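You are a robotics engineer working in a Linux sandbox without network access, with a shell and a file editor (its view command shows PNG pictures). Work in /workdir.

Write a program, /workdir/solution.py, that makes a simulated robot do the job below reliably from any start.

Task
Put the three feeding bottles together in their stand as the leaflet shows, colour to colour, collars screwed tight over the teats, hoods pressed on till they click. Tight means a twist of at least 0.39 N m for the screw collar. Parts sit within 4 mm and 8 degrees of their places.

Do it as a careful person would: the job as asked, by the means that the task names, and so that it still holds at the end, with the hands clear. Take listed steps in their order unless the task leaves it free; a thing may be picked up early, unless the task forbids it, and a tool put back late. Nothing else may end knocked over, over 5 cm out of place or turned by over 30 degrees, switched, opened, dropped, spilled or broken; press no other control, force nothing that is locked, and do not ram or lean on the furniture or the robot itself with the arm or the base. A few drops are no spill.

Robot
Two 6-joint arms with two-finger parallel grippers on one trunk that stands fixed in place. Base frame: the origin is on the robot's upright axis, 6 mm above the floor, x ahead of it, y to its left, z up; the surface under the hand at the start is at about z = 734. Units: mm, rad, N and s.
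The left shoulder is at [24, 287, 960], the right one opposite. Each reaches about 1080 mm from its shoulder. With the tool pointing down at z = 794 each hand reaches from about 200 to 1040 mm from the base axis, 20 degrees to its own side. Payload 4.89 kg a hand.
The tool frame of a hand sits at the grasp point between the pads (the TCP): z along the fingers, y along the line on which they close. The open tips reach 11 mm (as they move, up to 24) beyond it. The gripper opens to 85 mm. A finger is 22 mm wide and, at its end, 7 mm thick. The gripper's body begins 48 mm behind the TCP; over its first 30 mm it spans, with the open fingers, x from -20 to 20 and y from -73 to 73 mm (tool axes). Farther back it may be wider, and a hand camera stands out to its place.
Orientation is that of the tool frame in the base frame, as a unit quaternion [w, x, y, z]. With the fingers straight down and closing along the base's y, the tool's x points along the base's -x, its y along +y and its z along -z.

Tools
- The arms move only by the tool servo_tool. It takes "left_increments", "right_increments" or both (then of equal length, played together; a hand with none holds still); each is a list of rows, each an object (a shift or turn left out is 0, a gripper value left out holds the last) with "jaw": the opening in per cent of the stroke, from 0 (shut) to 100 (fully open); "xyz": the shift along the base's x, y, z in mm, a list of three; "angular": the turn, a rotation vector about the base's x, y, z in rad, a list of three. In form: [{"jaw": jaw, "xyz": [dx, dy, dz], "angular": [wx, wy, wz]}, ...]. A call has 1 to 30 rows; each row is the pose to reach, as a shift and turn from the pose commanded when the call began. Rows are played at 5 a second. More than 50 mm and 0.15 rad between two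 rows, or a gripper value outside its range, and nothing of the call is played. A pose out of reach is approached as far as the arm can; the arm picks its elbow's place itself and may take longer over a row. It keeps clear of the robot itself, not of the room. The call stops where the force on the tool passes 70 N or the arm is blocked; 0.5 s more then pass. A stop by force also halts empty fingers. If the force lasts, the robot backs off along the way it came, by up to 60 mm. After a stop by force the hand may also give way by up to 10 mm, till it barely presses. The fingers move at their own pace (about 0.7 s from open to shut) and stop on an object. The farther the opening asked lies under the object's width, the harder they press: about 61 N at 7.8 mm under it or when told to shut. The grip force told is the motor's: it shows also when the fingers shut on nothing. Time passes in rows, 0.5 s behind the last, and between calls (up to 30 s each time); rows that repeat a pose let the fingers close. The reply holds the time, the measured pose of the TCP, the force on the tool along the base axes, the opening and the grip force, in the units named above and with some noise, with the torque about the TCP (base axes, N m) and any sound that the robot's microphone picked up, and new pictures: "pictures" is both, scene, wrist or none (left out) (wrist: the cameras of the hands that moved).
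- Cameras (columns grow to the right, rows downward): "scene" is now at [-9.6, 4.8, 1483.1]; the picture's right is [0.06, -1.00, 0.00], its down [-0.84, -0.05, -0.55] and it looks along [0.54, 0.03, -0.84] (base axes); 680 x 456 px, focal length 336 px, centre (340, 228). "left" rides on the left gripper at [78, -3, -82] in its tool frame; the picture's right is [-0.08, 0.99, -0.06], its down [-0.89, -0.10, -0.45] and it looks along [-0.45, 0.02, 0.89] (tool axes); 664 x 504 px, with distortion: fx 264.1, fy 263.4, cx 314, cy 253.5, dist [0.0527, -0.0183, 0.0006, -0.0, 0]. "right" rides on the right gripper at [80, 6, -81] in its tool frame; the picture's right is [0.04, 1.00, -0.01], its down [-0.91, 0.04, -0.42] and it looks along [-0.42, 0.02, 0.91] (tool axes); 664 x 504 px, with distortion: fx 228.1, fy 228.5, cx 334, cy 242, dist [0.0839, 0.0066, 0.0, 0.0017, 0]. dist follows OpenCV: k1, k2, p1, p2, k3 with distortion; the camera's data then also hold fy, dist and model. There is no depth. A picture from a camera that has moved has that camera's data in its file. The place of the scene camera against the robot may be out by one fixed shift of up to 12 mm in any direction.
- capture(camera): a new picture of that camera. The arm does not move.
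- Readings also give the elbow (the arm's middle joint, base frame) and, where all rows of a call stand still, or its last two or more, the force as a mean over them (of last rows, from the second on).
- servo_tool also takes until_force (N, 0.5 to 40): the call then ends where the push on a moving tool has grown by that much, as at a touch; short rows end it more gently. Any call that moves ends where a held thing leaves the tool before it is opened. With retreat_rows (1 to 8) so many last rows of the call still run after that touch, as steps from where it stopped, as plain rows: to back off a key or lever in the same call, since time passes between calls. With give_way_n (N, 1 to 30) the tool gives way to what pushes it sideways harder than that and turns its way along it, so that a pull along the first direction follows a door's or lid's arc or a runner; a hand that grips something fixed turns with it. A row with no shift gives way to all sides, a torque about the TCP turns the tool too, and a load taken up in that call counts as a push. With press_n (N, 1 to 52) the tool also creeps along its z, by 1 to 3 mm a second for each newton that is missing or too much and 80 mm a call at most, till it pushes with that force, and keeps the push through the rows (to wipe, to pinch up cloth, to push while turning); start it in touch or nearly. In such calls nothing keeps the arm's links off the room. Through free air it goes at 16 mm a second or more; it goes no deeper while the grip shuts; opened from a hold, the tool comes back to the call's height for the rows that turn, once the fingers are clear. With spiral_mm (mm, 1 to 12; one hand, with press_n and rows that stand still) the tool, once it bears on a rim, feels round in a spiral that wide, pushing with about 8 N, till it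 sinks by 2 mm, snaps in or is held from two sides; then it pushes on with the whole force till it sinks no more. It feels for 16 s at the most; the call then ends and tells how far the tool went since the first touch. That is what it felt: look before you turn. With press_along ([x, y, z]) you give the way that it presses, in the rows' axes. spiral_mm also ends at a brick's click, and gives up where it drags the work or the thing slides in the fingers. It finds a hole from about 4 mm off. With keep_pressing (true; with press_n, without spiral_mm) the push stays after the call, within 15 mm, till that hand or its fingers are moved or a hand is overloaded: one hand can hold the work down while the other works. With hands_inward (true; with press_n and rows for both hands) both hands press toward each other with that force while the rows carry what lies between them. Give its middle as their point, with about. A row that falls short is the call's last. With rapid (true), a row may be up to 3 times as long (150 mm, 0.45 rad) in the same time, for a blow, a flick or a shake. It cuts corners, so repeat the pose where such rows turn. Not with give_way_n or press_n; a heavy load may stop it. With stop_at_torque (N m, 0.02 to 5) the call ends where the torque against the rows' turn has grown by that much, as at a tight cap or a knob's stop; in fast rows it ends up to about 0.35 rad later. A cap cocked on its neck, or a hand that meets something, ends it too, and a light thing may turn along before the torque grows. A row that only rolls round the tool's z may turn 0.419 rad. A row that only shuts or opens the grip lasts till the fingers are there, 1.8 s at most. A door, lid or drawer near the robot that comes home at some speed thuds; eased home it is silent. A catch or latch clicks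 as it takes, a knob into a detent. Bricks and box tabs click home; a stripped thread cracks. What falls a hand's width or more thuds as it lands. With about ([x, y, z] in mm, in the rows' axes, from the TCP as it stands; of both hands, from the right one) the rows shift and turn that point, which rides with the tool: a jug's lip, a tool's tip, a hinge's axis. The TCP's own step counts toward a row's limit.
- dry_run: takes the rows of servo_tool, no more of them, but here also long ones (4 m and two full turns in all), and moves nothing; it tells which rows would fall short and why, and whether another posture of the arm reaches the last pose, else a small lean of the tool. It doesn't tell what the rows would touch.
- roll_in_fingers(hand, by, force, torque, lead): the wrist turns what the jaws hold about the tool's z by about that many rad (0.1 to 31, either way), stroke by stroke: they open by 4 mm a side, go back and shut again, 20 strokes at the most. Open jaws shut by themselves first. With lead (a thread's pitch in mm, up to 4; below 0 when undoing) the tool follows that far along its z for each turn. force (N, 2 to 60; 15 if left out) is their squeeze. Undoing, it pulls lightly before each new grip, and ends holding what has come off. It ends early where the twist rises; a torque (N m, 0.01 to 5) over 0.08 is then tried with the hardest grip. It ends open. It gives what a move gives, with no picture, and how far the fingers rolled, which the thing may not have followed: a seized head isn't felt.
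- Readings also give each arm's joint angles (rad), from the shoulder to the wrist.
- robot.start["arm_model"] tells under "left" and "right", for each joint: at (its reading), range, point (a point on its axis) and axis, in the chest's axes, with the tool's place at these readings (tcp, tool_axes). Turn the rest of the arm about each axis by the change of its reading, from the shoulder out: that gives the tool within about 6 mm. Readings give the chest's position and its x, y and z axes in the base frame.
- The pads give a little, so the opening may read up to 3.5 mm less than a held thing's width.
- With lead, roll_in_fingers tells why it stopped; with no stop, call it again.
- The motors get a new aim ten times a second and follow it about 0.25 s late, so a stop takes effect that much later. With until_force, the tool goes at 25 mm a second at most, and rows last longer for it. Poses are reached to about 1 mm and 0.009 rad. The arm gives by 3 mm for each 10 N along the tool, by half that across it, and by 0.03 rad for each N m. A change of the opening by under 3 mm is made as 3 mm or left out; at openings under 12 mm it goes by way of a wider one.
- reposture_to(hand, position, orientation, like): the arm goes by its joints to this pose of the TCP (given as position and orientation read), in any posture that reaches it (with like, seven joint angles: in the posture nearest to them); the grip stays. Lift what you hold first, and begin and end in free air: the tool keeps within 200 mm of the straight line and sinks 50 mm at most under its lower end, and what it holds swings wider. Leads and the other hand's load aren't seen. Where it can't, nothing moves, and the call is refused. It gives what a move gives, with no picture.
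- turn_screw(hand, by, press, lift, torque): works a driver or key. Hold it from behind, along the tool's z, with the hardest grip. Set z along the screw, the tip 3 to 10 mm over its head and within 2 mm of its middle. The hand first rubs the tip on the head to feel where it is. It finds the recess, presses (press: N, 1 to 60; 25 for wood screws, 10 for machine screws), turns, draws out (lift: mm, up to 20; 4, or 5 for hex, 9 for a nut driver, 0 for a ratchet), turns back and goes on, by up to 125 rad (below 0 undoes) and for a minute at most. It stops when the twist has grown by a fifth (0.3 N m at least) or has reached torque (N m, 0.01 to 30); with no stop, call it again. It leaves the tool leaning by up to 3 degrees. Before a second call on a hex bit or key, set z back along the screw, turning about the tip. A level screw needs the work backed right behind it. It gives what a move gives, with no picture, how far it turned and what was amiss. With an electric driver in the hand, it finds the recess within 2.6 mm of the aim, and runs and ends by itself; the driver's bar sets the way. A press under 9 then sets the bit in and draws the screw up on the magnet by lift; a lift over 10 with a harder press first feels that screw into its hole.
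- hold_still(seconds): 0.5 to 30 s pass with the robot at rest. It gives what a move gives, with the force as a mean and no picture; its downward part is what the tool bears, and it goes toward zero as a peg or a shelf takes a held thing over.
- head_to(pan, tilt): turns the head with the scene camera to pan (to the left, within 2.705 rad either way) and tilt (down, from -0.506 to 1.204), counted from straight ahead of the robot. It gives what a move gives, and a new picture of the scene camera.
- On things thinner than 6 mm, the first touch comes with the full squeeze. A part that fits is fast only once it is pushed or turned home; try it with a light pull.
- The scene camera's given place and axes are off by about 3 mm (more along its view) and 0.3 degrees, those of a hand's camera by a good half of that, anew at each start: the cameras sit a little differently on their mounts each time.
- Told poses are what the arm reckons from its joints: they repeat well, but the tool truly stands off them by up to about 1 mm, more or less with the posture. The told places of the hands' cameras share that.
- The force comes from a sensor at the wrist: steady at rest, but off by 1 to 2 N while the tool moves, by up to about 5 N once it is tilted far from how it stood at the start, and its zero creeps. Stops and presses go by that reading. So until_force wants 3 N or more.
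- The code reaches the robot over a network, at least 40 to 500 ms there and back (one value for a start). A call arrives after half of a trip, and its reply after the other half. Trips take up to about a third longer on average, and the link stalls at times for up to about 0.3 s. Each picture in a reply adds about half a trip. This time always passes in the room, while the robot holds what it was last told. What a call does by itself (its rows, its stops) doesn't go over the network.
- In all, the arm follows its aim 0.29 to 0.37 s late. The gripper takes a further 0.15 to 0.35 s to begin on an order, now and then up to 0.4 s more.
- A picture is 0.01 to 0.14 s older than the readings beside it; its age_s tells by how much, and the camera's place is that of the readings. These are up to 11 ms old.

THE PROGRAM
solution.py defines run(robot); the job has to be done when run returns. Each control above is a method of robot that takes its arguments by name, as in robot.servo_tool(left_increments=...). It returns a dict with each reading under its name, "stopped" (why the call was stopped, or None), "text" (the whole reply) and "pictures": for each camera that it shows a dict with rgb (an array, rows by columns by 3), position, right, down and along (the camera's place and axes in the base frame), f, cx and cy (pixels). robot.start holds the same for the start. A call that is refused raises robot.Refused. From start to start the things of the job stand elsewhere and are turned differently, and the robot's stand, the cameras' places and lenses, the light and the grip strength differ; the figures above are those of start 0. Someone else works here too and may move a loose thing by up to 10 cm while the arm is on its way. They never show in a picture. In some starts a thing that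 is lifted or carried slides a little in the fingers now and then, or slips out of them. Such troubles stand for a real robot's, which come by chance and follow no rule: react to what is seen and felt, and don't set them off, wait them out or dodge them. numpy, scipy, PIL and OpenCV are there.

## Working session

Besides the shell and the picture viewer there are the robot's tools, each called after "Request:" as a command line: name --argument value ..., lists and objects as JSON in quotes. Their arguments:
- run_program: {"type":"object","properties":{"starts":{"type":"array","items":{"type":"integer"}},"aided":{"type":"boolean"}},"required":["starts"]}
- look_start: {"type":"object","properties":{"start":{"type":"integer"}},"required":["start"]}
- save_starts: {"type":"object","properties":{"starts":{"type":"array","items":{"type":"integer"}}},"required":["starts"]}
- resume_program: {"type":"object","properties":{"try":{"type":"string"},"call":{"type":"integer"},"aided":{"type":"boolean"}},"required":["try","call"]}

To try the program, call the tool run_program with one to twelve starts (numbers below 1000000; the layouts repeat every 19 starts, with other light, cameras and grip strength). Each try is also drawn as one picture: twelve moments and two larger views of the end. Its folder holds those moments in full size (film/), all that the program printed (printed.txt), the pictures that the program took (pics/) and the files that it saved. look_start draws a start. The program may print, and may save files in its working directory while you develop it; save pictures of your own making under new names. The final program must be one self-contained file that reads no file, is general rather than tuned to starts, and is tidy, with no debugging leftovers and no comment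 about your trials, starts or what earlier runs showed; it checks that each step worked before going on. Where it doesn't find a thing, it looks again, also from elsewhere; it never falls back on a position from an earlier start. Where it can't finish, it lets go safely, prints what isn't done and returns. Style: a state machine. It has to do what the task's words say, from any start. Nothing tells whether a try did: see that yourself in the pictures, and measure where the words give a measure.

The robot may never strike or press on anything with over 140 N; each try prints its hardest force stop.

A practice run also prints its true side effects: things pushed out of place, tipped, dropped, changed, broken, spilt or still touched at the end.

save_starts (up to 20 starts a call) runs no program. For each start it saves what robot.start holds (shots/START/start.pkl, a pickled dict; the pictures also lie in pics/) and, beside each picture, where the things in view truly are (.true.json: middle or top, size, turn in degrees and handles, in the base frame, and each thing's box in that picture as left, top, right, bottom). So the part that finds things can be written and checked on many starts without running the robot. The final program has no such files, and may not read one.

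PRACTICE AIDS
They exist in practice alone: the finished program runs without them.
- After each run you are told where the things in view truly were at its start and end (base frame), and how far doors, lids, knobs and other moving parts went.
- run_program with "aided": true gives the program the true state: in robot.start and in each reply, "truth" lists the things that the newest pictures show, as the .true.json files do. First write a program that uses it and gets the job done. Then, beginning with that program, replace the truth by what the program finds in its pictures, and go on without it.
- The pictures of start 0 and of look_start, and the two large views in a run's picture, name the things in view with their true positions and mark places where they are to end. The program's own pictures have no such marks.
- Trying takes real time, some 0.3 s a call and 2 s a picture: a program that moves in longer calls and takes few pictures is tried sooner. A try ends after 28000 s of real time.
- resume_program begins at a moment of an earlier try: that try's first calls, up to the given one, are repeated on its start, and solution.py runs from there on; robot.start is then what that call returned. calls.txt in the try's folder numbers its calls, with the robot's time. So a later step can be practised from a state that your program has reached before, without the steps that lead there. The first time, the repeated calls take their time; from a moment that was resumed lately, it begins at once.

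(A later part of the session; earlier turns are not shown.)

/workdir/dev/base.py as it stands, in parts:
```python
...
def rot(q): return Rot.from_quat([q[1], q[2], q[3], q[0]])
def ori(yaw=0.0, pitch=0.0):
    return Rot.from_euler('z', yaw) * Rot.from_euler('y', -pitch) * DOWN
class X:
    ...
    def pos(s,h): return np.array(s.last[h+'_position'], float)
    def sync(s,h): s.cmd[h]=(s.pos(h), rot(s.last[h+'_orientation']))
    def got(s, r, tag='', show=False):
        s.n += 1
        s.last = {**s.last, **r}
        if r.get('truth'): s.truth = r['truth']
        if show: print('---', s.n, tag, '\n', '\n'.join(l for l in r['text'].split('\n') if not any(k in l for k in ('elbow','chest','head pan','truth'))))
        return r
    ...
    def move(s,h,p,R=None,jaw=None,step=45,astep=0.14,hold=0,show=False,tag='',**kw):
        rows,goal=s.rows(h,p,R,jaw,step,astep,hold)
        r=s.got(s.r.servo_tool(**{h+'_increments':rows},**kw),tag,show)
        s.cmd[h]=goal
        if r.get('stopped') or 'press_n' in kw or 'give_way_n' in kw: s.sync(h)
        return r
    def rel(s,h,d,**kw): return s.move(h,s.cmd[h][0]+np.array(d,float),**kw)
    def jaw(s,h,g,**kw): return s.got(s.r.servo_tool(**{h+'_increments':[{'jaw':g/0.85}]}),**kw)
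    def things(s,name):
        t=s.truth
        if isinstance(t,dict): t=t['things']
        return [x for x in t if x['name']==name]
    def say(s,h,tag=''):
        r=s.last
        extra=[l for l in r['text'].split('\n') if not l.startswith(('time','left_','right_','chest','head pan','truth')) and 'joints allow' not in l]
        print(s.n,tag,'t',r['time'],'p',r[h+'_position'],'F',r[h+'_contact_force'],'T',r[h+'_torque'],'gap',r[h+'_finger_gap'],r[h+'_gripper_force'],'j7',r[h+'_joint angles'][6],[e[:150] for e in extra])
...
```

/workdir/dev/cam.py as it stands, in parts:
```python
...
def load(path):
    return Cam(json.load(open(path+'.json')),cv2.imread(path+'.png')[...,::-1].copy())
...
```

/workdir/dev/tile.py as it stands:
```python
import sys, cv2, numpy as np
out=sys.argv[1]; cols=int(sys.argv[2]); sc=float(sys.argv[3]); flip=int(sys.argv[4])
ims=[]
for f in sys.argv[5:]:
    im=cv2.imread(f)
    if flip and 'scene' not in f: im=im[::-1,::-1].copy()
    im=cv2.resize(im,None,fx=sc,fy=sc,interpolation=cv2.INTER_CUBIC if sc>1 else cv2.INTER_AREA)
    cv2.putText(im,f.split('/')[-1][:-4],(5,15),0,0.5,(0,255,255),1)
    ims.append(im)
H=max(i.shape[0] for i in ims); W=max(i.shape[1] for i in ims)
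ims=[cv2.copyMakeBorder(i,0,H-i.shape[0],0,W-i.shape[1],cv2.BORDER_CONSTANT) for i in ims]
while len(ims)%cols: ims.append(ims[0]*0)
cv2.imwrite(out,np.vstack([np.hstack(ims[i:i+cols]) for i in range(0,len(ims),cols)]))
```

```bash
cd /workdir; df -h . | tail -1
cat > dev/collect.py <<'E'
BASE={'left':np.array([60,420.]),'right':np.array([60,-420.])}
def az(h,p):
    d=np.array(p[:2])-BASE[h]; s=1 if h=='left' else -1
    return np.arctan2(d[1],d[0])+s*np.arcsin(134/np.linalg.norm(d))
def unit(a): return np.array([np.cos(a),np.sin(a)])
def run(robot):
    x=X(robot); meta=[]; yaw={'left':0.,'right':0.}
    def go(h,p,y=None,pitch=0,**k):
        y=yaw[h] if y is None else y
        if abs(y-yaw[h])>2.9:
            x.move(h,(x.cmd[h][0]+np.array(p))/2,ori((y+yaw[h])/2,0))
        yaw[h]=y
        return x.move(h,p,ori(y,pitch),**k)
    def pic(h,tag):
        if h!='scene': x.move(h,x.cmd[h][0],pictures='wrist')
        else: x.got(robot.capture(camera='scene'))
        r=x.last; hh=h if h!='scene' else 'left'
        meta.append(dict(cam=h,tag=tag,cpos=list(map(float,r['pictures'][h]['position'])),p=r[hh+'_position'],q=r[hh+'_orientation'],gap=r[hh+'_finger_gap'],truth=x.truth))
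        json.dump(meta,open('meta.json','w'))
    def nearest(name,p):
        c=x.things(name)
        return min(c,key=lambda t:np.linalg.norm(np.array(t['centre'][:len(p)])-p)) if c else None
    def held(h,name,tag):
        t=nearest(name,x.pos(h)); d=rot(x.last[h+'_orientation']).inv().apply(np.array(t['centre'])-x.pos(h))
        ex=[l[:130] for l in x.last['text'].split('\n') if not l.startswith(('time','left_','right_','chest','head pan','truth')) and 'joints allow' not in l and 'changed by as much' not in l]
        print(x.n,'  ',tag,'t',x.last['time'],np.round(d),'tilt',t['tilt'],'gap',x.last[h+'_finger_gap'],x.last[h+'_gripper_force'],t['centre'],ex)
        return np.linalg.norm(d)<75
    st=x.things('bottle stand')[0]; Z=st['foot_top_z'][0]; s=st['size'][0]/280
    park=lambda h: go(h,[420,560 if h=='left' else -560,Z+290],0.)
    for h in BASE: park(h)
    pic('scene','survey'); all0=x.truth
    a=np.radians(st['yaw']); C=np.array(st['centre'][:2]); W=[C+s*(5*unit(a+np.pi/2)+90*k*unit(a)) for k in(-1,0,1)]
    for h in BASE:
        sg=1 if h=='left' else -1
        go(h,[520,300*sg,Z+290],0.); pic(h,'survey')
        a0=az(h,C)
        for dy,hh,pt in((0,200,0),(-1.5,130,0),(0,130,0.5),(1.5,130,0),(2.7,160,0)):
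            y=a0+dy; go(h,[*(C+(30 if pt==0 else -70)*unit(y)),Z+hh],y,pt); pic(h,'calib')
        go(h,[*C,Z+200]); park(h)
    cur=None
    for name,gz,seat,g in(('feeding bottle',lambda s:78*s+22,6,0),('latex teat',lambda s:10*s+23,95,20),('screw collar',lambda s:23,96.5,0),('teat hood',lambda s:28,109,0)):
        for k,t in enumerate([t for t in all0 if t['name']==name]):
            p=np.array(t['centre'][:2]); w=W[k]
            h=min(BASE,key=lambda h:max(abs(np.linalg.norm(q-BASE[h])-570) for q in(p,w))-(60 if h==cur else 0))
            if cur and cur!=h: park(cur)
            cur=h
            oth=[np.array(o['centre'][:2]) for o in all0 if o is not t and 'leaf' not in o['name']]+W
            a0=az(h,p)
            y=max(a0+np.arange(-1.5,1.51,0.25),key=lambda y:min(70,min(np.linalg.norm(p+sg*45*unit(y+np.pi/2)-o) for o in oth for sg in(1,-1)))-abs(y-a0))
            go(h,[*(p+55*unit(y)),Z+190],y,jaw=70); go(h,[*(p+55*unit(y)),Z+(150 if 'bottle' in name else 125)]); pic(h,'top '+name)
            p2=np.array(nearest(name,p)['centre'][:2])
            print(x.n,name,k,h,p,'moved' if np.linalg.norm(p2-p)>2 else '',p2-p); p=p2
            go(h,[*p,Z+150]); go(h,[*p,Z+gz(s)],step=30); pic(h,'open '+name); held(h,name,'open')
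            x.jaw(h,g*s); pic(h,'shut '+name); held(h,name,'shut')
            go(h,[*p,Z+215]); ok=held(h,name,'lift')
            y=az(h,w)+(a+np.pi/2-az(h,w)+np.pi/2)%np.pi-np.pi/2
            if ok: go(h,[*(w+55*unit(y)),Z+215],y); ok=held(h,name,'carry')
            if ok: pic(h,'target '+name); ok=held(h,name,'look')
            if ok:
                if 'bottle' not in name: w=np.array(nearest('feeding bottle',w)['centre'][:2])
                z=Z+gz(s)+seat*s
                go(h,[*w,Z+215]); go(h,[*w,z+(35 if 'bottle' in name else 15)]); pic(h,'above '+name); ok=held(h,name,'above')
            if ok:
                go(h,[*w,z-8],step=3,until_force=4); held(h,name,'down %.1f'%(x.pos(h)[2]-z))
                if 'collar' in name:
                    for j in range(3):
                        lo=az(h,w)-2.8; hi=az(h,w)+2.8
                        tr=min(yaw[h]-lo,5.0)
                        for _ in range(2):
                            yaw[h]-=tr/2; x.move(h,x.cmd[h][0],ori(yaw[h]),press_n=8,astep=0.3); x.say(h,'turn')
                        if j<2:
                            x.jaw(h,54*s+10); x.rel(h,[0,0,3]); x.sync(h)
                            for _ in range(2):
                                yy=(yaw[h]+hi)/2 if _==0 else hi
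                                x.move(h,[*w,z-2],ori(yy),astep=0.14); yaw[h]=yy
                            x.jaw(h,0)
                if 'hood' in name:
                    x.move(h,x.cmd[h][0],hold=8,press_n=30); x.say(h,'press'); held(h,name,'pressed')
            else:
                pic(h,'lost '+name); pic('scene','lost '+name)
            x.jaw(h,68); x.rel(h,[0,0,20]); x.sync(h); go(h,[*x.pos(h)[:2],Z+215]); 
            if ok:
                go(h,[*(w+55*unit(yaw[h])),Z+200]); pic(h,'after '+name); held(h,name,'after')
    park(cur); pic('scene','end')
E
cat dev/base.py dev/collect.py > solution.py
```

```text
/dev/vda        252G  1.6G   80G   2% /
```

Request:
run_program --starts '[1,4,6,7,11,15]' --aided true

```text
start 1: the program ran to its end; ended at 566 s after 328 calls; force stops 0; side effects: none; picture: runs/011_start1/film.png
truly, at the start (base frame, mm): bottle stand middle [446.0, 92.0, 760.0], turned 77.0 degrees; feeding bottle middle [389.0, 454.0, 794.0], turned 86.0 degrees; latex teat middle [609.0, 7.0, 770.0], turned -46.0 degrees; feeding bottle middle [648.0, 57.0, 794.0], turned 127.0 degrees; latex teat middle [331.0, 362.0, 770.0], turned 156.0 degrees; feeding bottle middle [503.0, 325.0, 794.0], turned -166.0 degrees; latex teat middle [458.0, -254.0, 770.0], turned -55.0 degrees; screw collar middle [646.0, -325.0, 758.0], turned 166.0 degrees; teat hood middle [699.0, 433.0, 770.0], turned -83.0 degrees; screw collar middle [553.0, -142.0, 758.0], turned 130.0 degrees; teat hood middle [330.0, 122.0, 770.0], turned -144.0 degrees; screw collar middle [339.0, -237.0, 758.0], turned 126.0 degrees; teat hood middle [448.0, -342.0, 770.0], turned -4.0 degrees; bottle leaflet middle [813.0, 118.0, 884.0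], turned -84.0 degrees
truly, at the end (base frame, mm): bottle stand middle [446.0, 92.0, 760.0], turned 76.0 degrees; feeding bottle middle [422.0, 6.0, 801.0], turned 26.0 degrees; feeding bottle middle [442.0, 95.0, 801.0], turned 39.0 degrees; latex teat middle [443.0, 94.0, 867.0], turned 101.0 degrees; feeding bottle middle [464.0, 185.0, 801.0], turned 127.0 degrees; latex teat middle [463.0, 185.0, 867.0], turned -54.0 degrees; screw collar middle [422.0, 6.0, 851.0], turned -169.0 degrees; teat hood middle [422.0, 6.0, 880.0], turned -110.0 degrees; screw collar middle [442.0, 95.0, 851.0], turned 142.0 degrees; teat hood middle [442.0, 95.0, 881.0], turned 152.0 degrees; screw collar middle [464.0, 185.0, 851.0], turned 153.0 degrees; teat hood middle [464.0, 185.0, 880.0], turned 48.0 degrees
] []
271    lift t 469.4 [0. 1. 5.] tilt 0 gap 53.6 77.8 [698.0, 434.0, 956.0] []
272    carry t 473.4 [-0.  0.  5.] tilt 0 gap 53.6 77.3 [474.0, -8.0, 956.0] []
273    look t 474.3 [-0.  0.  5.] tilt 0 gap 53.6 77.0 [474.0, -7.0, 956.0] []
276    above t 477.6 [-0. -0.  6.] tilt 0 gap 53.6 77.6 [421.0, 7.0, 895.0] []
277    down 2.1 t 479.6 [0. 0. 5.] tilt 0 gap 53.6 76.9 [421.0, 7.0, 882.0] []
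278 press t 482.2 p [421.9, 5.8, 885.5] F [-1.2, 0.8, 29.8] T [0.18, 0.26, 0.0] gap 53.6 77.7 j7 0.375 ['heard: snap']
278    pressed t 482.2 [-0.  0.  5.] tilt 0 gap 53.6 77.7 [422.0, 6.0, 880.0] ['heard: snap']
283    after t 488.1 [53. -0. 66.] tilt 0 gap 68.0 0.1 [422.0, 6.0, 880.0] []
287 teat hood 1 right [330. 122.]  [0. 0.]
290    open t 503.4 [-0.  1.  5.] tilt 0 gap 71.3 0.1 [330.0, 122.0, 770.0] []
292    shut t 507.0 [-1.  0.  5.] tilt 0 gap 54.0 78.5 [331.0, 122.0, 770.0] []
293    lift t 509.7 [-1.  0.  5.] tilt 0 gap 54.0 78.1 [331.0, 123.0, 956.0] []
294    carry t 512.0 [-1. -0.  5.] tilt 0 gap 54.0 78.5 [496.0, 80.0, 956.0] []
295    look t 512.9 [-1.  1.  5.] tilt 0 gap 54.0 78.4 [496.0, 81.0, 956.0] []
298    above t 516.2 [-1.  0.  5.] tilt 0 gap 54.0 78.7 [442.0, 94.0, 894.0] []
299    down 2.0 t 518.2 [-1.  0.  5.] tilt 0 gap 54.0 78.8 [442.0, 94.0, 882.0] []
300 press t 520.8 p [441.8, 94.7, 885.5] F [-2.7, -1.8, 28.1] T [-0.13, 0.16, 0.0] gap 54.0 78.9 j7 0.953 ['heard: snap']
300    pressed t 520.8 [-1.  1.  6.] tilt 0 gap 54.0 78.9 [443.0, 95.0, 880.0] ['heard: snap']
305    after t 527.1 [54.  1. 65.] tilt 0 gap 68.5 0.0 [442.0, 94.0, 881.0] []
308 teat hood 2 right [ 448. -342.]  [0. 0.]
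311    open t 536.2 [0. 1. 4.] tilt 0 gap 71.3 0.1 [448.0, -342.0, 770.0] []
313    shut t 539.4 [-0. -1.  4.] tilt 0 gap 54.0 77.3 [447.0, -343.0, 770.0] []
314    lift t 541.2 [-0. -0.  4.] tilt 0 gap 54.0 77.7 [447.0, -343.0, 957.0] []
315    carry t 545.2 [-0.  0.  5.] tilt 0 gap 54.0 77.8 [515.0, 169.0, 958.0] []
316    look t 547.0 [-0.  0.  5.] tilt 0 gap 54.0 77.9 [515.0, 169.0, 957.0] []
319    above t 550.3 [-0. -0.  5.] tilt 0 gap 54.0 77.6 [463.0, 184.0, 895.0] []
320    down 1.4 t 552.5 [-0.  0.  4.] tilt 0 gap 54.0 78.0 [464.0, 185.0, 882.0] []
321 press t 555.0 p [464.4, 185.0, 884.8] F [-2.2, -4.1, 30.1] T [-0.08, 0.18, 0.01] gap 54.0 77.5 j7 1.025 ['heard: snap']
321    pressed t 555.0 [-1.  0.  5.] tilt 0 gap 54.0 77.5 [465.0, 185.0, 880.0] ['heard: snap']
326    after t 561.5 [55.  1. 66.] tilt 0 gap 68.5 0.1 [464.0, 185.0, 880.0] []

start 4: the program ran to its end; ended at 598 s after 326 calls; force stops 0; side effects: none; picture: runs/011_start4/film.png
truly, at the start (base frame, mm): bottle stand middle [657.0, -139.0, 751.0], turned -109.0 degrees; feeding bottle middle [733.0, 100.0, 784.0], turned -146.0 degrees; latex teat middle [453.0, -23.0, 760.0], turned 135.0 degrees; feeding bottle middle [527.0, 331.0, 784.0], turned 97.0 degrees; latex teat middle [554.0, 194.0, 760.0], turned -141.0 degrees; feeding bottle middle [636.0, 40.0, 784.0], turned -5.0 degrees; latex teat middle [624.0, -521.0, 760.0], turned -151.0 degrees; screw collar middle [485.0, -264.0, 749.0], turned 72.0 degrees; teat hood middle [643.0, -424.0, 760.0], turned 63.0 degrees; screw collar middle [421.0, -137.0, 749.0], turned -118.0 degrees; teat hood middle [468.0, 75.0, 760.0], turned -120.0 degrees; screw collar middle [377.0, -270.0, 749.0], turned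 112.0 degrees; teat hood middle [485.0, -168.0, 760.0], turned -3.0 degrees; bottle leaflet middle [890.0, -197.0, 880.0], turned -93.0 degrees
truly, at the end (base frame, mm): bottle stand middle [658.0, -139.0, 751.0], turned -109.0 degrees; feeding bottle middle [694.0, -55.0, 790.0], turned -170.0 degrees; feeding bottle middle [665.0, -141.0, 790.0], turned 31.0 degrees; feeding bottle middle [634.0, -224.0, 790.0], turned -72.0 degrees; latex teat middle [634.0, -224.0, 853.0], turned -165.0 degrees; screw collar middle [694.0, -55.0, 837.0], turned 31.0 degrees; teat hood middle [694.0, -55.0, 865.0], turned 101.0 degrees; screw collar middle [665.0, -141.0, 837.0], turned -111.0 degrees; teat hood middle [665.0, -141.0, 865.0], turned -174.0 degrees; screw collar middle [634.0, -224.0, 837.0], turned 102.0 degrees; teat hood middle [634.0, -224.0, 865.0], turned 21.0 degrees
-424.0, 760.0] []
270    lift t 506.5 [-0. -0.  6.] tilt 0 gap 51.6 86.5 [643.0, -424.0, 946.0] []
271    carry t 509.2 [-1. -0.  6.] tilt 0 gap 51.6 86.3 [743.0, -74.0, 946.0] []
272    look t 510.3 [-1. -0.  6.] tilt 0 gap 51.6 86.7 [743.0, -75.0, 946.0] []
275    above t 514.0 [-1.  0.  6.] tilt 0 gap 51.6 86.4 [693.0, -55.0, 881.0] []
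276    down -0.7 t 516.5 [-0.  0.  6.] tilt 0 gap 51.6 86.4 [693.0, -55.0, 865.0] ['heard: snap']
277 press t 519.2 p [692.9, -55.1, 870.1] F [-3.4, -1.1, 28.2] T [-0.08, 0.24, 0.01] gap 51.6 86.6 j7 0.677 []
277    pressed t 519.2 [-0.  0.  5.] tilt 0 gap 51.6 86.6 [693.0, -55.0, 865.0] []
282    after t 526.4 [54.  3. 71.] tilt 0 gap 68.0 0.0 [693.0, -55.0, 865.0] []
285 teat hood 1 right [468.  75.]  [0. 0.]
288    open t 535.7 [0. 0. 5.] tilt 0 gap 71.2 0.1 [468.0, 75.0, 760.0] []
290    shut t 539.4 [0. 0. 5.] tilt 0 gap 51.2 85.6 [468.0, 75.0, 760.0] []
291    lift t 541.5 [ 0. -1.  5.] tilt 0 gap 51.2 85.6 [468.0, 74.0, 947.0] []
292    carry t 544.0 [ 0. -0.  4.] tilt 1 gap 50.8 81.9 [713.0, -159.0, 947.0] []
293    look t 545.0 [ 0. -0.  4.] tilt 1 gap 50.8 81.4 [713.0, -159.0, 947.0] []
296    above t 548.8 [-0.  0.  4.] tilt 1 gap 50.8 81.2 [665.0, -142.0, 882.0] []
297    down -2.4 t 551.4 [1. 0. 4.] tilt 0 gap 50.8 81.1 [665.0, -142.0, 865.0] ['heard: snap']
298 press t 554.1 p [665.3, -142.0, 869.0] F [-3.7, 0.5, 30.6] T [-0.16, 0.14, 0.0] gap 50.8 81.6 j7 0.552 []
298    pressed t 554.1 [ 0. -0.  4.] tilt 0 gap 50.8 81.6 [665.0, -142.0, 865.0] []
303    after t 561.1 [55.  1. 72.] tilt 0 gap 68.4 0.1 [665.0, -141.0, 865.0] []
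306 teat hood 2 right [ 485. -168.]  [0. 0.]
309    open t 570.0 [1. 1. 5.] tilt 0 gap 71.6 0.1 [485.0, -168.0, 760.0] []
311    shut t 573.7 [ 1. -0.  5.] tilt 0 gap 51.6 85.7 [484.0, -169.0, 760.0] []
312    lift t 575.8 [1. 0. 6.] tilt 0 gap 51.6 85.5 [484.0, -168.0, 947.0] []
313    carry t 577.7 [ 0. -0.  6.] tilt 0 gap 51.6 85.5 [685.0, -243.0, 947.0] []
314    look t 578.7 [ 1. -1.  6.] tilt 0 gap 51.6 85.2 [684.0, -243.0, 947.0] []
317    above t 582.5 [1. 0. 5.] tilt 0 gap 51.6 85.1 [633.0, -224.0, 882.0] []
318    down -1.0 t 585.0 [ 1. -0.  6.] tilt 0 gap 51.6 84.9 [633.0, -224.0, 865.0] ['heard: snap']
319 press t 587.6 p [634.6, -224.1, 870.3] F [-2.7, -0.3, 29.5] T [0.06, 0.37, 0.01] gap 51.6 85.2 j7 0.442 []
319    pressed t 587.6 [ 1. -0.  5.] tilt 0 gap 51.6 85.2 [634.0, -224.0, 865.0] []
324    after t 594.2 [54.  1. 72.] tilt 0 gap 68.4 0.1 [634.0, -224.0, 865.0] []

start 6: the program ran to its end; ended at 543 s after 328 calls; force stops 0; side effects: none; picture: runs/011_start6/film.png
truly, at the start (base frame, mm): bottle stand middle [463.0, -178.0, 747.0], turned -110.0 degrees; feeding bottle middle [524.0, 260.0, 780.0], turned -93.0 degrees; latex teat middle [384.0, -351.0, 756.0], turned -85.0 degrees; feeding bottle middle [627.0, 129.0, 780.0], turned -140.0 degrees; latex teat middle [569.0, -2.0, 756.0], turned 87.0 degrees; feeding bottle middle [480.0, 94.0, 780.0], turned -148.0 degrees; latex teat middle [372.0, 46.0, 756.0], turned -167.0 degrees; screw collar middle [339.0, -263.0, 745.0], turned -118.0 degrees; teat hood middle [586.0, -281.0, 756.0], turned 156.0 degrees; screw collar middle [402.0, -56.0, 745.0], turned -175.0 degrees; teat hood middle [619.0, -204.0, 756.0], turned -34.0 degrees; screw collar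 middle [375.0, -535.0, 745.0], turned 39.0 degrees; teat hood middle [721.0, 167.0, 756.0], turned -95.0 degrees; bottle leaflet middle [812.0, -135.0, 872.0], turned -96.0 degrees
truly, at the end (base frame, mm): bottle stand middle [463.0, -178.0, 747.0], turned -110.0 degrees; feeding bottle middle [500.0, -98.0, 785.0], turned -161.0 degrees; feeding bottle middle [470.0, -182.0, 785.0], turned 154.0 degrees; feeding bottle middle [439.0, -262.0, 785.0], turned 138.0 degrees; screw collar middle [500.0, -98.0, 832.0], turned -128.0 degrees; teat hood middle [500.0, -98.0, 860.0], turned 92.0 degrees; screw collar middle [470.0, -182.0, 832.0], turned 166.0 degrees; teat hood middle [470.0, -182.0, 860.0], turned -90.0 degrees; screw collar middle [439.0, -262.0, 833.0], turned 72.0 degrees; teat hood middle [439.0, -262.0, 862.0], turned -104.0 degrees
6 [ 1. -1.  6.] tilt 0 gap 51.1 41.8 [586.0, -282.0, 943.0] []
272    carry t 455.9 [-1. -0.  6.] tilt 0 gap 51.1 41.9 [549.0, -117.0, 943.0] []
273    look t 456.8 [-1. -1.  6.] tilt 0 gap 51.1 41.7 [549.0, -118.0, 943.0] []
276    above t 460.0 [-0. -1.  6.] tilt 0 gap 51.1 41.2 [499.0, -99.0, 876.0] []
277    down -0.2 t 462.1 [-1. -0.  6.] tilt 0 gap 51.1 41.5 [499.0, -99.0, 861.0] []
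278 press t 464.6 p [499.8, -97.7, 865.9] F [-2.7, -0.9, 29.4] T [-0.08, 0.19, 0.01] gap 51.1 42.0 j7 0.735 ['heard: snap']
278    pressed t 464.6 [-0. -0.  6.] tilt 0 gap 51.1 42.0 [500.0, -98.0, 860.0] ['heard: snap']
283    after t 471.0 [54.  1. 74.] tilt 0 gap 68.1 0.0 [500.0, -98.0, 860.0] []
286 teat hood 1 right [ 619. -204.]  [0. 0.]
289    open t 479.1 [ 0. -0.  6.] tilt 0 gap 70.7 0.1 [619.0, -204.0, 756.0] []
291    shut t 482.1 [-1. -1.  6.] tilt 0 gap 50.7 41.8 [620.0, -204.0, 756.0] []
292    lift t 483.9 [-1. -1.  6.] tilt 0 gap 50.7 41.2 [620.0, -205.0, 943.0] []
293    carry t 486.2 [-1. -1.  6.] tilt 0 gap 50.7 41.7 [520.0, -200.0, 943.0] []
294    look t 487.1 [-1. -1.  6.] tilt 0 gap 50.7 41.3 [520.0, -200.0, 943.0] []
297    above t 490.3 [-1. -0.  6.] tilt 0 gap 50.7 41.3 [468.0, -182.0, 877.0] []
298    down -0.1 t 492.6 [-1. -1.  6.] tilt 0 gap 50.7 41.6 [468.0, -182.0, 861.0] []
299 press t 495.0 p [468.8, -180.7, 866.0] F [-2.0, -0.8, 29.6] T [-0.07, 0.34, 0.01] gap 50.7 41.7 j7 0.59 ['heard: snap']
299    pressed t 495.0 [-1.  0.  6.] tilt 0 gap 50.7 41.7 [470.0, -181.0, 860.0] ['heard: snap']
304    after t 501.4 [52. -1. 74.] tilt 0 gap 68.8 0.0 [469.0, -182.0, 860.0] []
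308 teat hood 2 left [721. 167.]  [0. 0.]
311    open t 513.3 [ 0. -0.  6.] tilt 0 gap 71.8 0.1 [721.0, 167.0, 756.0] []
313    shut t 516.4 [ 0. -0.  6.] tilt 0 gap 50.7 42.0 [721.0, 167.0, 756.0] []
314    lift t 518.2 [-0. -0.  6.] tilt 0 gap 50.7 41.5 [721.0, 167.0, 943.0] []
315    carry t 522.1 [-0. -0.  6.] tilt 0 gap 50.7 42.0 [490.0, -280.0, 943.0] []
316    look t 523.8 [ 0. -1.  5.] tilt 0 gap 50.7 41.6 [489.0, -281.0, 943.0] []
319    above t 526.9 [ 0. -0.  6.] tilt 0 gap 50.7 41.8 [438.0, -261.0, 876.0] []
320    down 0.1 t 529.2 [ 0. -0.  6.] tilt 0 gap 50.7 41.6 [438.0, -261.0, 862.0] []
321 press t 531.6 p [439.0, -261.9, 866.9] F [-0.9, 1.1, 28.8] T [0.18, -0.05, -0.02] gap 50.7 42.1 j7 0.543 []
321    pressed t 531.6 [ 0. -0.  6.] tilt 1 gap 50.7 42.1 [439.0, -262.0, 861.0] []
326    after t 537.8 [54. -1. 73.] tilt 0 gap 68.8 0.1 [439.0, -262.0, 862.0] []

start 7: the program ran to its end; ended at 609 s after 328 calls; force stops 0; side effects: none; picture: runs/011_start7/film.png
truly, at the start (base frame, mm): bottle stand middle [446.0, 81.0, 758.0], turned -76.0 degrees; feeding bottle middle [557.0, 323.0, 793.0], turned -61.0 degrees; latex teat middle [486.0, 451.0, 768.0], turned 32.0 degrees; feeding bottle middle [598.0, 194.0, 793.0], turned -19.0 degrees; latex teat middle [329.0, -124.0, 768.0], turned -55.0 degrees; feeding bottle middle [574.0, 115.0, 793.0], turned -142.0 degrees; latex teat middle [288.0, 161.0, 768.0], turned 117.0 degrees; screw collar middle [462.0, -298.0, 755.0], turned -141.0 degrees; teat hood middle [398.0, -171.0, 768.0], turned 34.0 degrees; screw collar middle [577.0, -222.0, 755.0], turned -12.0 degrees; teat hood middle [332.0, 256.0, 768.0], turned -63.0 degrees; screw collar middle [283.0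, -34.0, 755.0], turned -72.0 degrees; teat hood middle [336.0, -365.0, 768.0], turned -82.0 degrees; bottle leaflet middle [789.0, 51.0, 875.0], turned -87.0 degrees
truly, at the end (base frame, mm): bottle stand middle [447.0, 81.0, 758.0], turned -76.0 degrees; feeding bottle middle [427.0, 175.0, 800.0], turned -104.0 degrees; feeding bottle middle [453.0, 84.0, 800.0], turned -88.0 degrees; latex teat middle [452.0, 83.0, 868.0], turned -25.0 degrees; feeding bottle middle [475.0, -11.0, 800.0], turned -115.0 degrees; latex teat middle [475.0, -11.0, 868.0], turned 11.0 degrees; screw collar middle [427.0, 175.0, 851.0], turned -106.0 degrees; teat hood middle [427.0, 175.0, 881.0], turned 96.0 degrees; screw collar middle [453.0, 84.0, 851.0], turned 1.0 degrees; teat hood middle [453.0, 84.0, 881.0], turned -106.0 degrees; screw collar middle [475.0, -11.0, 850.0], turned -73.0 degrees; teat hood middle [475.0, -11.0, 882.0], turned -51.0 degrees
6 69.0 [398.0, -171.0, 768.0] []
271    lift t 509.3 [0. 0. 4.] tilt 0 gap 55.6 68.9 [398.0, -171.0, 954.0] []
272    carry t 512.0 [1. 0. 3.] tilt 0 gap 55.6 69.1 [481.0, 188.0, 955.0] []
273    look t 513.1 [ 1. -0.  3.] tilt 0 gap 55.6 68.8 [481.0, 187.0, 955.0] []
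276    above t 516.8 [ 0. -1.  3.] tilt 0 gap 55.6 69.6 [427.0, 175.0, 898.0] []
277    down -0.5 t 519.1 [ 0. -0.  3.] tilt 0 gap 55.6 69.7 [427.0, 175.0, 883.0] []
278 press t 521.9 p [427.9, 175.4, 884.4] F [-1.9, 2.5, 26.8] T [0.02, 0.16, -0.04] gap 55.6 70.1 j7 0.524 ['heard: snap']
278    pressed t 521.9 [ 0. -0.  3.] tilt 0 gap 55.6 70.1 [428.0, 175.0, 881.0] ['heard: snap']
283    after t 529.0 [56. -1. 62.] tilt 0 gap 68.0 0.0 [427.0, 175.0, 881.0] []
287 teat hood 1 right [332. 256.]  [0. 0.]
290    open t 543.6 [-0. -0.  3.] tilt 0 gap 70.8 0.0 [332.0, 256.0, 768.0] []
292    shut t 547.2 [-0.  0.  4.] tilt 0 gap 56.0 68.5 [332.0, 256.0, 768.0] []
293    lift t 549.1 [-1. -0.  4.] tilt 0 gap 56.0 68.4 [332.0, 256.0, 954.0] []
294    carry t 551.2 [-1.  0.  4.] tilt 0 gap 55.6 68.2 [505.0, 95.0, 955.0] []
295    look t 552.4 [ 0. -0.  4.] tilt 0 gap 55.6 68.7 [504.0, 95.0, 954.0] []
298    above t 556.1 [-1.  0.  4.] tilt 0 gap 55.6 68.5 [452.0, 83.0, 897.0] []
299    down -0.0 t 558.4 [0. 0. 4.] tilt 0 gap 55.6 68.1 [452.0, 83.0, 882.0] []
300 press t 561.1 p [452.4, 83.0, 885.1] F [-3.9, -1.8, 31.4] T [-0.32, 0.3, -0.05] gap 56.0 69.3 j7 0.445 ['heard: snap']
300    pressed t 561.1 [-1. -0.  4.] tilt 0 gap 56.0 69.3 [453.0, 83.0, 881.0] ['heard: snap']
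305    after t 567.9 [54.  0. 61.] tilt 0 gap 68.4 0.2 [453.0, 83.0, 881.0] []
308 teat hood 2 right [ 336. -365.]  [0. 0.]
311    open t 577.9 [1. 1. 3.] tilt 0 gap 71.2 0.0 [336.0, -365.0, 768.0] []
313    shut t 581.5 [ 0. -0.  3.] tilt 0 gap 56.0 69.2 [336.0, -366.0, 768.0] []
314    lift t 583.5 [1. 0. 3.] tilt 0 gap 56.0 69.9 [335.0, -365.0, 954.0] []
315    carry t 587.2 [2. 0. 3.] tilt 0 gap 56.0 70.2 [526.0, 2.0, 956.0] []
316    look t 589.1 [1. 0. 3.] tilt 0 gap 56.0 70.1 [526.0, 2.0, 955.0] []
319    above t 593.0 [ 2. -0.  3.] tilt 0 gap 56.0 70.3 [474.0, -12.0, 898.0] []
320    down -1.1 t 595.4 [1. 0. 3.] tilt 0 gap 56.0 69.6 [474.0, -12.0, 882.0] []
321 press t 598.1 p [476.3, -11.0, 884.4] F [-2.2, -1.0, 29.8] T [-0.22, 0.25, -0.02] gap 56.0 70.5 j7 0.302 []
321    pressed t 598.1 [1. 0. 2.] tilt 0 gap 56.0 70.5 [475.0, -11.0, 882.0] []
326    after t 604.6 [55. -1. 60.] tilt 0 gap 68.4 0.0 [475.0, -11.0, 882.0] []

start 11: the program ran to its end; ended at 570 s after 328 calls; force stops 0; side effects: none; picture: runs/011_start11/film.png
truly, at the start (base frame, mm): bottle stand middle [510.0, -2.0, 756.0], turned 1.0 degrees; feeding bottle middle [757.0, -26.0, 787.0], turned -96.0 degrees; latex teat middle [676.0, -185.0, 765.0], turned -98.0 degrees; feeding bottle middle [552.0, 163.0, 787.0], turned -120.0 degrees; latex teat middle [494.0, -439.0, 765.0], turned -154.0 degrees; feeding bottle middle [489.0, 303.0, 787.0], turned -64.0 degrees; latex teat middle [589.0, -343.0, 765.0], turned -140.0 degrees; screw collar middle [509.0, -238.0, 754.0], turned 138.0 degrees; teat hood middle [423.0, 173.0, 764.0], turned -72.0 degrees; screw collar middle [386.0, -239.0, 754.0], turned -82.0 degrees; teat hood middle [527.0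, 86.0, 764.0], turned 92.0 degrees; screw collar middle [687.0, -434.0, 754.0], turned -64.0 degrees; teat hood middle [554.0, 363.0, 764.0], turned -5.0 degrees; bottle leaflet middle [902.0, 6.0, 873.0], turned -93.0 degrees
truly, at the end (base frame, mm): bottle stand middle [511.0, -1.0, 756.0], turned 1.0 degrees; feeding bottle middle [429.0, 3.0, 793.0], turned -137.0 degrees; feeding bottle middle [513.0, 5.0, 793.0], turned -6.0 degrees; feeding bottle middle [596.0, 7.0, 793.0], turned 77.0 degrees; screw collar middle [429.0, 3.0, 837.0], turned 151.0 degrees; teat hood middle [429.0, 3.0, 864.0], turned -29.0 degrees; screw collar middle [513.0, 5.0, 837.0], turned -58.0 degrees; teat hood middle [513.0, 5.0, 863.0], turned 82.0 degrees; screw collar middle [596.0, 7.0, 837.0], turned -38.0 degrees; teat hood middle [596.0, 7.0, 863.0], turned -103.0 degrees
 gap 48.8 90.2 [424.0, 173.0, 764.0] []
271    lift t 480.6 [-0.  0.  7.] tilt 0 gap 48.8 90.7 [423.0, 173.0, 952.0] []
272    carry t 482.5 [-1. -0.  7.] tilt 0 gap 48.8 90.2 [426.0, 56.0, 951.0] []
273    look t 483.4 [-1. -1.  8.] tilt 0 gap 48.8 90.1 [426.0, 56.0, 951.0] []
276    above t 486.7 [-0. -0.  7.] tilt 0 gap 48.8 90.0 [428.0, 3.0, 880.0] []
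277    down -0.3 t 488.9 [-0. -0.  6.] tilt 0 gap 48.8 90.6 [428.0, 3.0, 865.0] []
278 press t 491.4 p [427.8, 3.5, 869.9] F [-2.7, -1.7, 31.1] T [-0.1, 0.15, 0.0] gap 48.8 90.1 j7 -0.976 ['heard: snap']
278    pressed t 491.4 [-0. -0.  7.] tilt 0 gap 48.8 90.1 [428.0, 4.0, 863.0] ['heard: snap']
283    after t 497.7 [54. -1. 79.] tilt 0 gap 68.0 0.1 [428.0, 4.0, 864.0] []
287 teat hood 1 left [527.  86.]  [0. 0.]
290    open t 510.6 [0. 0. 7.] tilt 0 gap 68.8 0.1 [527.0, 86.0, 764.0] []
292    shut t 513.9 [-0.  1.  6.] tilt 0 gap 48.8 88.8 [528.0, 86.0, 765.0] []
293    lift t 515.7 [-0.  1.  6.] tilt 0 gap 48.8 89.6 [528.0, 86.0, 952.0] []
294    carry t 517.4 [0. 1. 6.] tilt 0 gap 48.8 89.1 [512.0, -53.0, 952.0] []
295    look t 518.3 [-0.  1.  6.] tilt 0 gap 48.8 89.2 [512.0, -53.0, 952.0] []
298    above t 521.5 [-0.  1.  7.] tilt 0 gap 48.8 89.1 [514.0, 5.0, 880.0] []
299    down -0.6 t 523.7 [0. 1. 6.] tilt 0 gap 48.8 89.5 [514.0, 5.0, 865.0] []
300 press t 526.2 p [512.6, 4.1, 869.7] F [-5.9, 3.5, 28.7] T [0.19, 0.31, 0.05] gap 48.8 89.6 j7 -1.031 ['heard: snap']
300    pressed t 526.2 [-0.  1.  7.] tilt 0 gap 48.8 89.6 [514.0, 4.0, 863.0] ['heard: snap']
305    after t 532.5 [54. -1. 80.] tilt 0 gap 68.0 0.0 [513.0, 4.0, 863.0] []
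308 teat hood 2 left [554. 363.]  [0. 0.]
311    open t 541.7 [-0. -0.  7.] tilt 0 gap 71.2 0.1 [554.0, 363.0, 764.0] []
313    shut t 545.0 [-0.  1.  6.] tilt 0 gap 48.8 91.4 [554.0, 364.0, 765.0] []
314    lift t 546.8 [0. 1. 6.] tilt 0 gap 48.8 90.9 [553.0, 364.0, 952.0] []
315    carry t 550.1 [1. 1. 7.] tilt 0 gap 48.8 91.2 [595.0, -50.0, 951.0] []
316    look t 551.1 [1. 1. 7.] tilt 0 gap 48.8 91.0 [595.0, -49.0, 951.0] []
319    above t 554.3 [1. 1. 7.] tilt 0 gap 48.8 91.0 [597.0, 8.0, 880.0] []
320    down -0.0 t 556.6 [1. 1. 7.] tilt 0 gap 48.8 91.6 [597.0, 8.0, 865.0] []
321 press t 559.1 p [595.7, 6.0, 870.0] F [-7.0, -1.3, 31.3] T [0.06, 0.26, -0.02] gap 48.8 91.1 j7 -1.098 ['heard: snap']
321    pressed t 559.1 [1. 1. 7.] tilt 0 gap 48.8 91.1 [597.0, 7.0, 863.0] ['heard: snap']
326    after t 565.5 [56. -0. 80.] tilt 0 gap 68.5 0.1 [596.0, 7.0, 863.0] []

start 15: the program ran to its end; ended at 556 s after 324 calls; force stops 1, the hardest at 70 N; side effects: none; picture: runs/011_start15/film.png
truly, at the start (base frame, mm): bottle stand middle [383.0, 1.0, 747.0], turned 86.0 degrees; feeding bottle middle [627.0, 105.0, 778.0], turned 105.0 degrees; latex teat middle [500.0, -465.0, 756.0], turned 80.0 degrees; feeding bottle middle [449.0, 244.0, 778.0], turned 162.0 degrees; latex teat middle [540.0, 76.0, 756.0], turned 112.0 degrees; feeding bottle middle [438.0, 406.0, 778.0], turned 30.0 degrees; latex teat middle [691.0, -290.0, 756.0], turned 43.0 degrees; screw collar middle [428.0, -312.0, 745.0], turned 126.0 degrees; teat hood middle [367.0, 304.0, 756.0], turned 170.0 degrees; screw collar middle [549.0, -163.0, 745.0], turned -122.0 degrees; teat hood middle [521.0, 286.0, 756.0], turned -47.0 degrees; screw collar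 middle [541.0, -366.0, 745.0], turned 38.0 degrees; teat hood middle [519.0, -41.0, 756.0], turned -155.0 degrees; bottle leaflet middle [807.0, 74.0, 875.0], turned -82.0 degrees
truly, at the end (base frame, mm): bottle stand middle [384.0, 1.0, 747.0], turned 86.0 degrees; feeding bottle middle [374.0, -79.0, 784.0], turned 87.0 degrees; feeding bottle middle [380.0, 4.0, 784.0], turned -115.0 degrees; feeding bottle middle [472.0, 351.0, 759.0], turned 35.0 degrees; latex teat middle [394.0, -36.0, 772.0], turned -79.0 degrees; screw collar middle [374.0, -79.0, 829.0], turned 146.0 degrees; teat hood middle [374.0, -79.0, 855.0], turned 152.0 degrees; screw collar middle [380.0, 4.0, 828.0], turned -45.0 degrees; teat hood middle [380.0, 4.0, 875.0], turned -54.0 degrees; screw collar middle [380.0, 4.0, 848.0], turned 58.0 degrees; teat hood middle [380.0, 4.0, 910.0], turned 176.0 degrees
 hood 1 left [521. 286.] moved [ 5. -4.]
285    open t 493.4 [-0.  0.  6.] tilt 0 gap 70.8 0.1 [526.0, 282.0, 756.0] ['stops so far: 1, the hardest at 70 N']
287    shut t 496.5 [-0.  0.  6.] tilt 0 gap 48.0 29.4 [526.0, 282.0, 756.0] ['stops so far: 1, the hardest at 70 N']
288    lift t 498.3 [-0.  0.  6.] tilt 0 gap 48.0 29.5 [526.0, 282.0, 943.0] ['stops so far: 1, the hardest at 70 N']
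289    carry t 500.7 [-0.  0.  6.] tilt 0 gap 48.0 29.8 [433.0, -3.0, 943.0] ['stops so far: 1, the hardest at 70 N']
290    look t 501.6 [-1. -0.  6.] tilt 0 gap 48.0 29.7 [434.0, -3.0, 943.0] ['stops so far: 1, the hardest at 70 N']
293    above t 505.1 [-1.  1.  6.] tilt 0 gap 48.0 30.3 [379.0, 4.0, 875.0] ['stops so far: 1, the hardest at 70 N']
294    down 18.5 t 506.3 [-1.  1.  6.] tilt 0 gap 48.0 29.6 [379.0, 4.0, 875.0] ['stops so far: 1, the hardest at 70 N']
295 press t 508.8 p [378.8, 3.2, 880.7] F [-3.8, 2.0, 30.2] T [0.07, 0.19, 0.01] gap 48.0 29.9 j7 0.586 ['stops so far: 1, the hardest at 70 N']
295    pressed t 508.8 [-1. -0.  7.] tilt 0 gap 48.0 29.9 [380.0, 3.0, 874.0] ['stops so far: 1, the hardest at 70 N']
300    after t 515.5 [53. -2. 60.] tilt 0 gap 68.1 0.0 [380.0, 3.0, 875.0] ['stops so far: 1, the hardest at 70 N']
304 teat hood 2 right [519. -41.]  [0. 0.]
307    open t 530.5 [0. 1. 6.] tilt 0 gap 71.1 0.1 [519.0, -41.0, 756.0] ['stops so far: 1, the hardest at 70 N']
309    shut t 533.8 [-0.  1.  6.] tilt 0 gap 48.0 29.5 [519.0, -41.0, 756.0] ['stops so far: 1, the hardest at 70 N']
310    lift t 535.6 [-0.  0.  4.] tilt 0 gap 48.0 28.9 [519.0, -41.0, 945.0] ['stops so far: 1, the hardest at 70 N']
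311    carry t 537.2 [ 0. -0.  4.] tilt 1 gap 48.0 29.3 [439.0, 80.0, 945.0] ['stops so far: 1, the hardest at 70 N']
312    look t 538.2 [0. 0. 4.] tilt 1 gap 48.0 29.5 [439.0, 80.0, 945.0] ['stops so far: 1, the hardest at 70 N']
315    above t 541.9 [  1.   0. -16.] tilt 0 gap 48.0 29.5 [380.0, 4.0, 909.0] ['stops so far: 1, the hardest at 70 N']
316    down 30.7 t 543.2 [  0.  -0. -17.] tilt 0 gap 48.0 29.7 [380.0, 3.0, 910.0] ['stops so far: 1, the hardest at 70 N']
317 press t 545.8 p [380.8, 3.9, 893.0] F [-0.6, -1.6, 30.1] T [-0.08, 0.06, 0.01] gap 48.0 29.8 j7 0.74 ['stops so far: 1, the hardest at 70 N']
317    pressed t 545.8 [  1.   0. -16.] tilt 0 gap 48.0 29.8 [380.0, 4.0, 909.0] ['stops so far: 1, the hardest at 70 N']
322    after t 552.6 [54.  1. 24.] tilt 0 gap 68.1 0.1 [380.0, 4.0, 910.0] ['stops so far: 1, the hardest at 70 N']
```

```bash
cd /workdir; for s in 1 4 6 7 11 15; do mkdir -p keep/c$s; cp runs/011_start$s/meta.json runs/011_start$s/printed.txt keep/c$s/; cp -r runs/011_start$s/pics keep/c$s/; done; du -sh keep; ls keep/c1/pics | wc -l; grep -n -e moved -e thud -e left.the -e "tilt [3-9]" -e "tilt [1-9][0-9]" runs/011_start*/printed.txt | cut -c10-300 | head -20; sed -n 19,25p runs/011_start15/printed.txt | cut -c1-330
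```

```text
247M	keep
178
start15/printed.txt:22:81    lift t 135.3 [-26. -68. 187.] tilt 94 gap 14.4 2.5 [484.0, 351.0, 761.0] ['stopped in row 3 (left hand): the held thing left the tool; the commanded pose is now the measured one']
start15/printed.txt:94:257    after t 448.1 [56. -1. 85.] tilt 3 gap 68.1 0.0 [377.0, 4.0, 848.0] ['stops so far: 1, the hardest at 70 N']
start15/printed.txt:106:282 teat hood 1 left [521. 286.] moved [ 5. -4.]
75 feeding bottle 2 left [438. 406.]  [0. 0.]
78    open t 130.6 [-1. -0. 50.] tilt 0 gap 71.1 0.0 [438.0, 406.0, 778.0] []
80    shut t 133.9 [-1. -0. 50.] tilt 0 gap 38.7 29.3 [438.0, 406.0, 778.0] []
81    lift t 135.3 [-26. -68. 187.] tilt 94 gap 14.4 2.5 [484.0, 351.0, 761.0] ['stopped in row 3 (left hand): the held thing left the tool; the commanded pose is now the measured one']
90 latex teat 0 right [ 500. -465.]  [0. 0.]
93    open t 150.4 [ 1. -0. 10.] tilt 0 gap 69.9 0.0 [500.0, -465.0, 756.0] []
95    shut t 154.1 [ 1. -2. 11.] tilt 0 gap 21.9 11.5 [498.0, -466.0, 756.0] []
```

```bash
cd /workdir; cat > dev/data.py <<'E'
import json, glob, cv2, numpy as np
def shots(d, want=None):
    meta=json.load(open(d+'/meta.json')); files={c:sorted(glob.glob(f'{d}/pics/*_{c}.json'),key=lambda f:int(f.split('/')[-1].split('_')[0]))[1:] for c in('left','right','scene')}
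    idx={c:0 for c in files}
    for m in meta:
        f=files[m['cam']][idx[m['cam']]]; idx[m['cam']]+=1
        if want and not any(m['tag'].startswith(w) for w in want): continue
        p=json.load(open(f)); assert np.allclose(p['position'],m['cpos'],atol=0.2)
        p['rgb']=cv2.imread(f[:-4]+'png')[...,::-1].copy(); m['pic']=p; m['file']=f[:-4]+'png'
        yield m
E
python3 - <<'E'
import sys,subprocess; sys.path.insert(0,'dev')
from data import *
fs=[m['file'] for m in shots('keep/c15',['lost'])]
for s in (1,4,6,7,11): fs+=[m['file'] for m in shots(f'keep/c{s}',['survey']) if m['cam']!='scene']
subprocess.run(['python3','dev/tile.py','pics/a.png','4','0.7','1']+fs)
E
```

```text
(no output)
```

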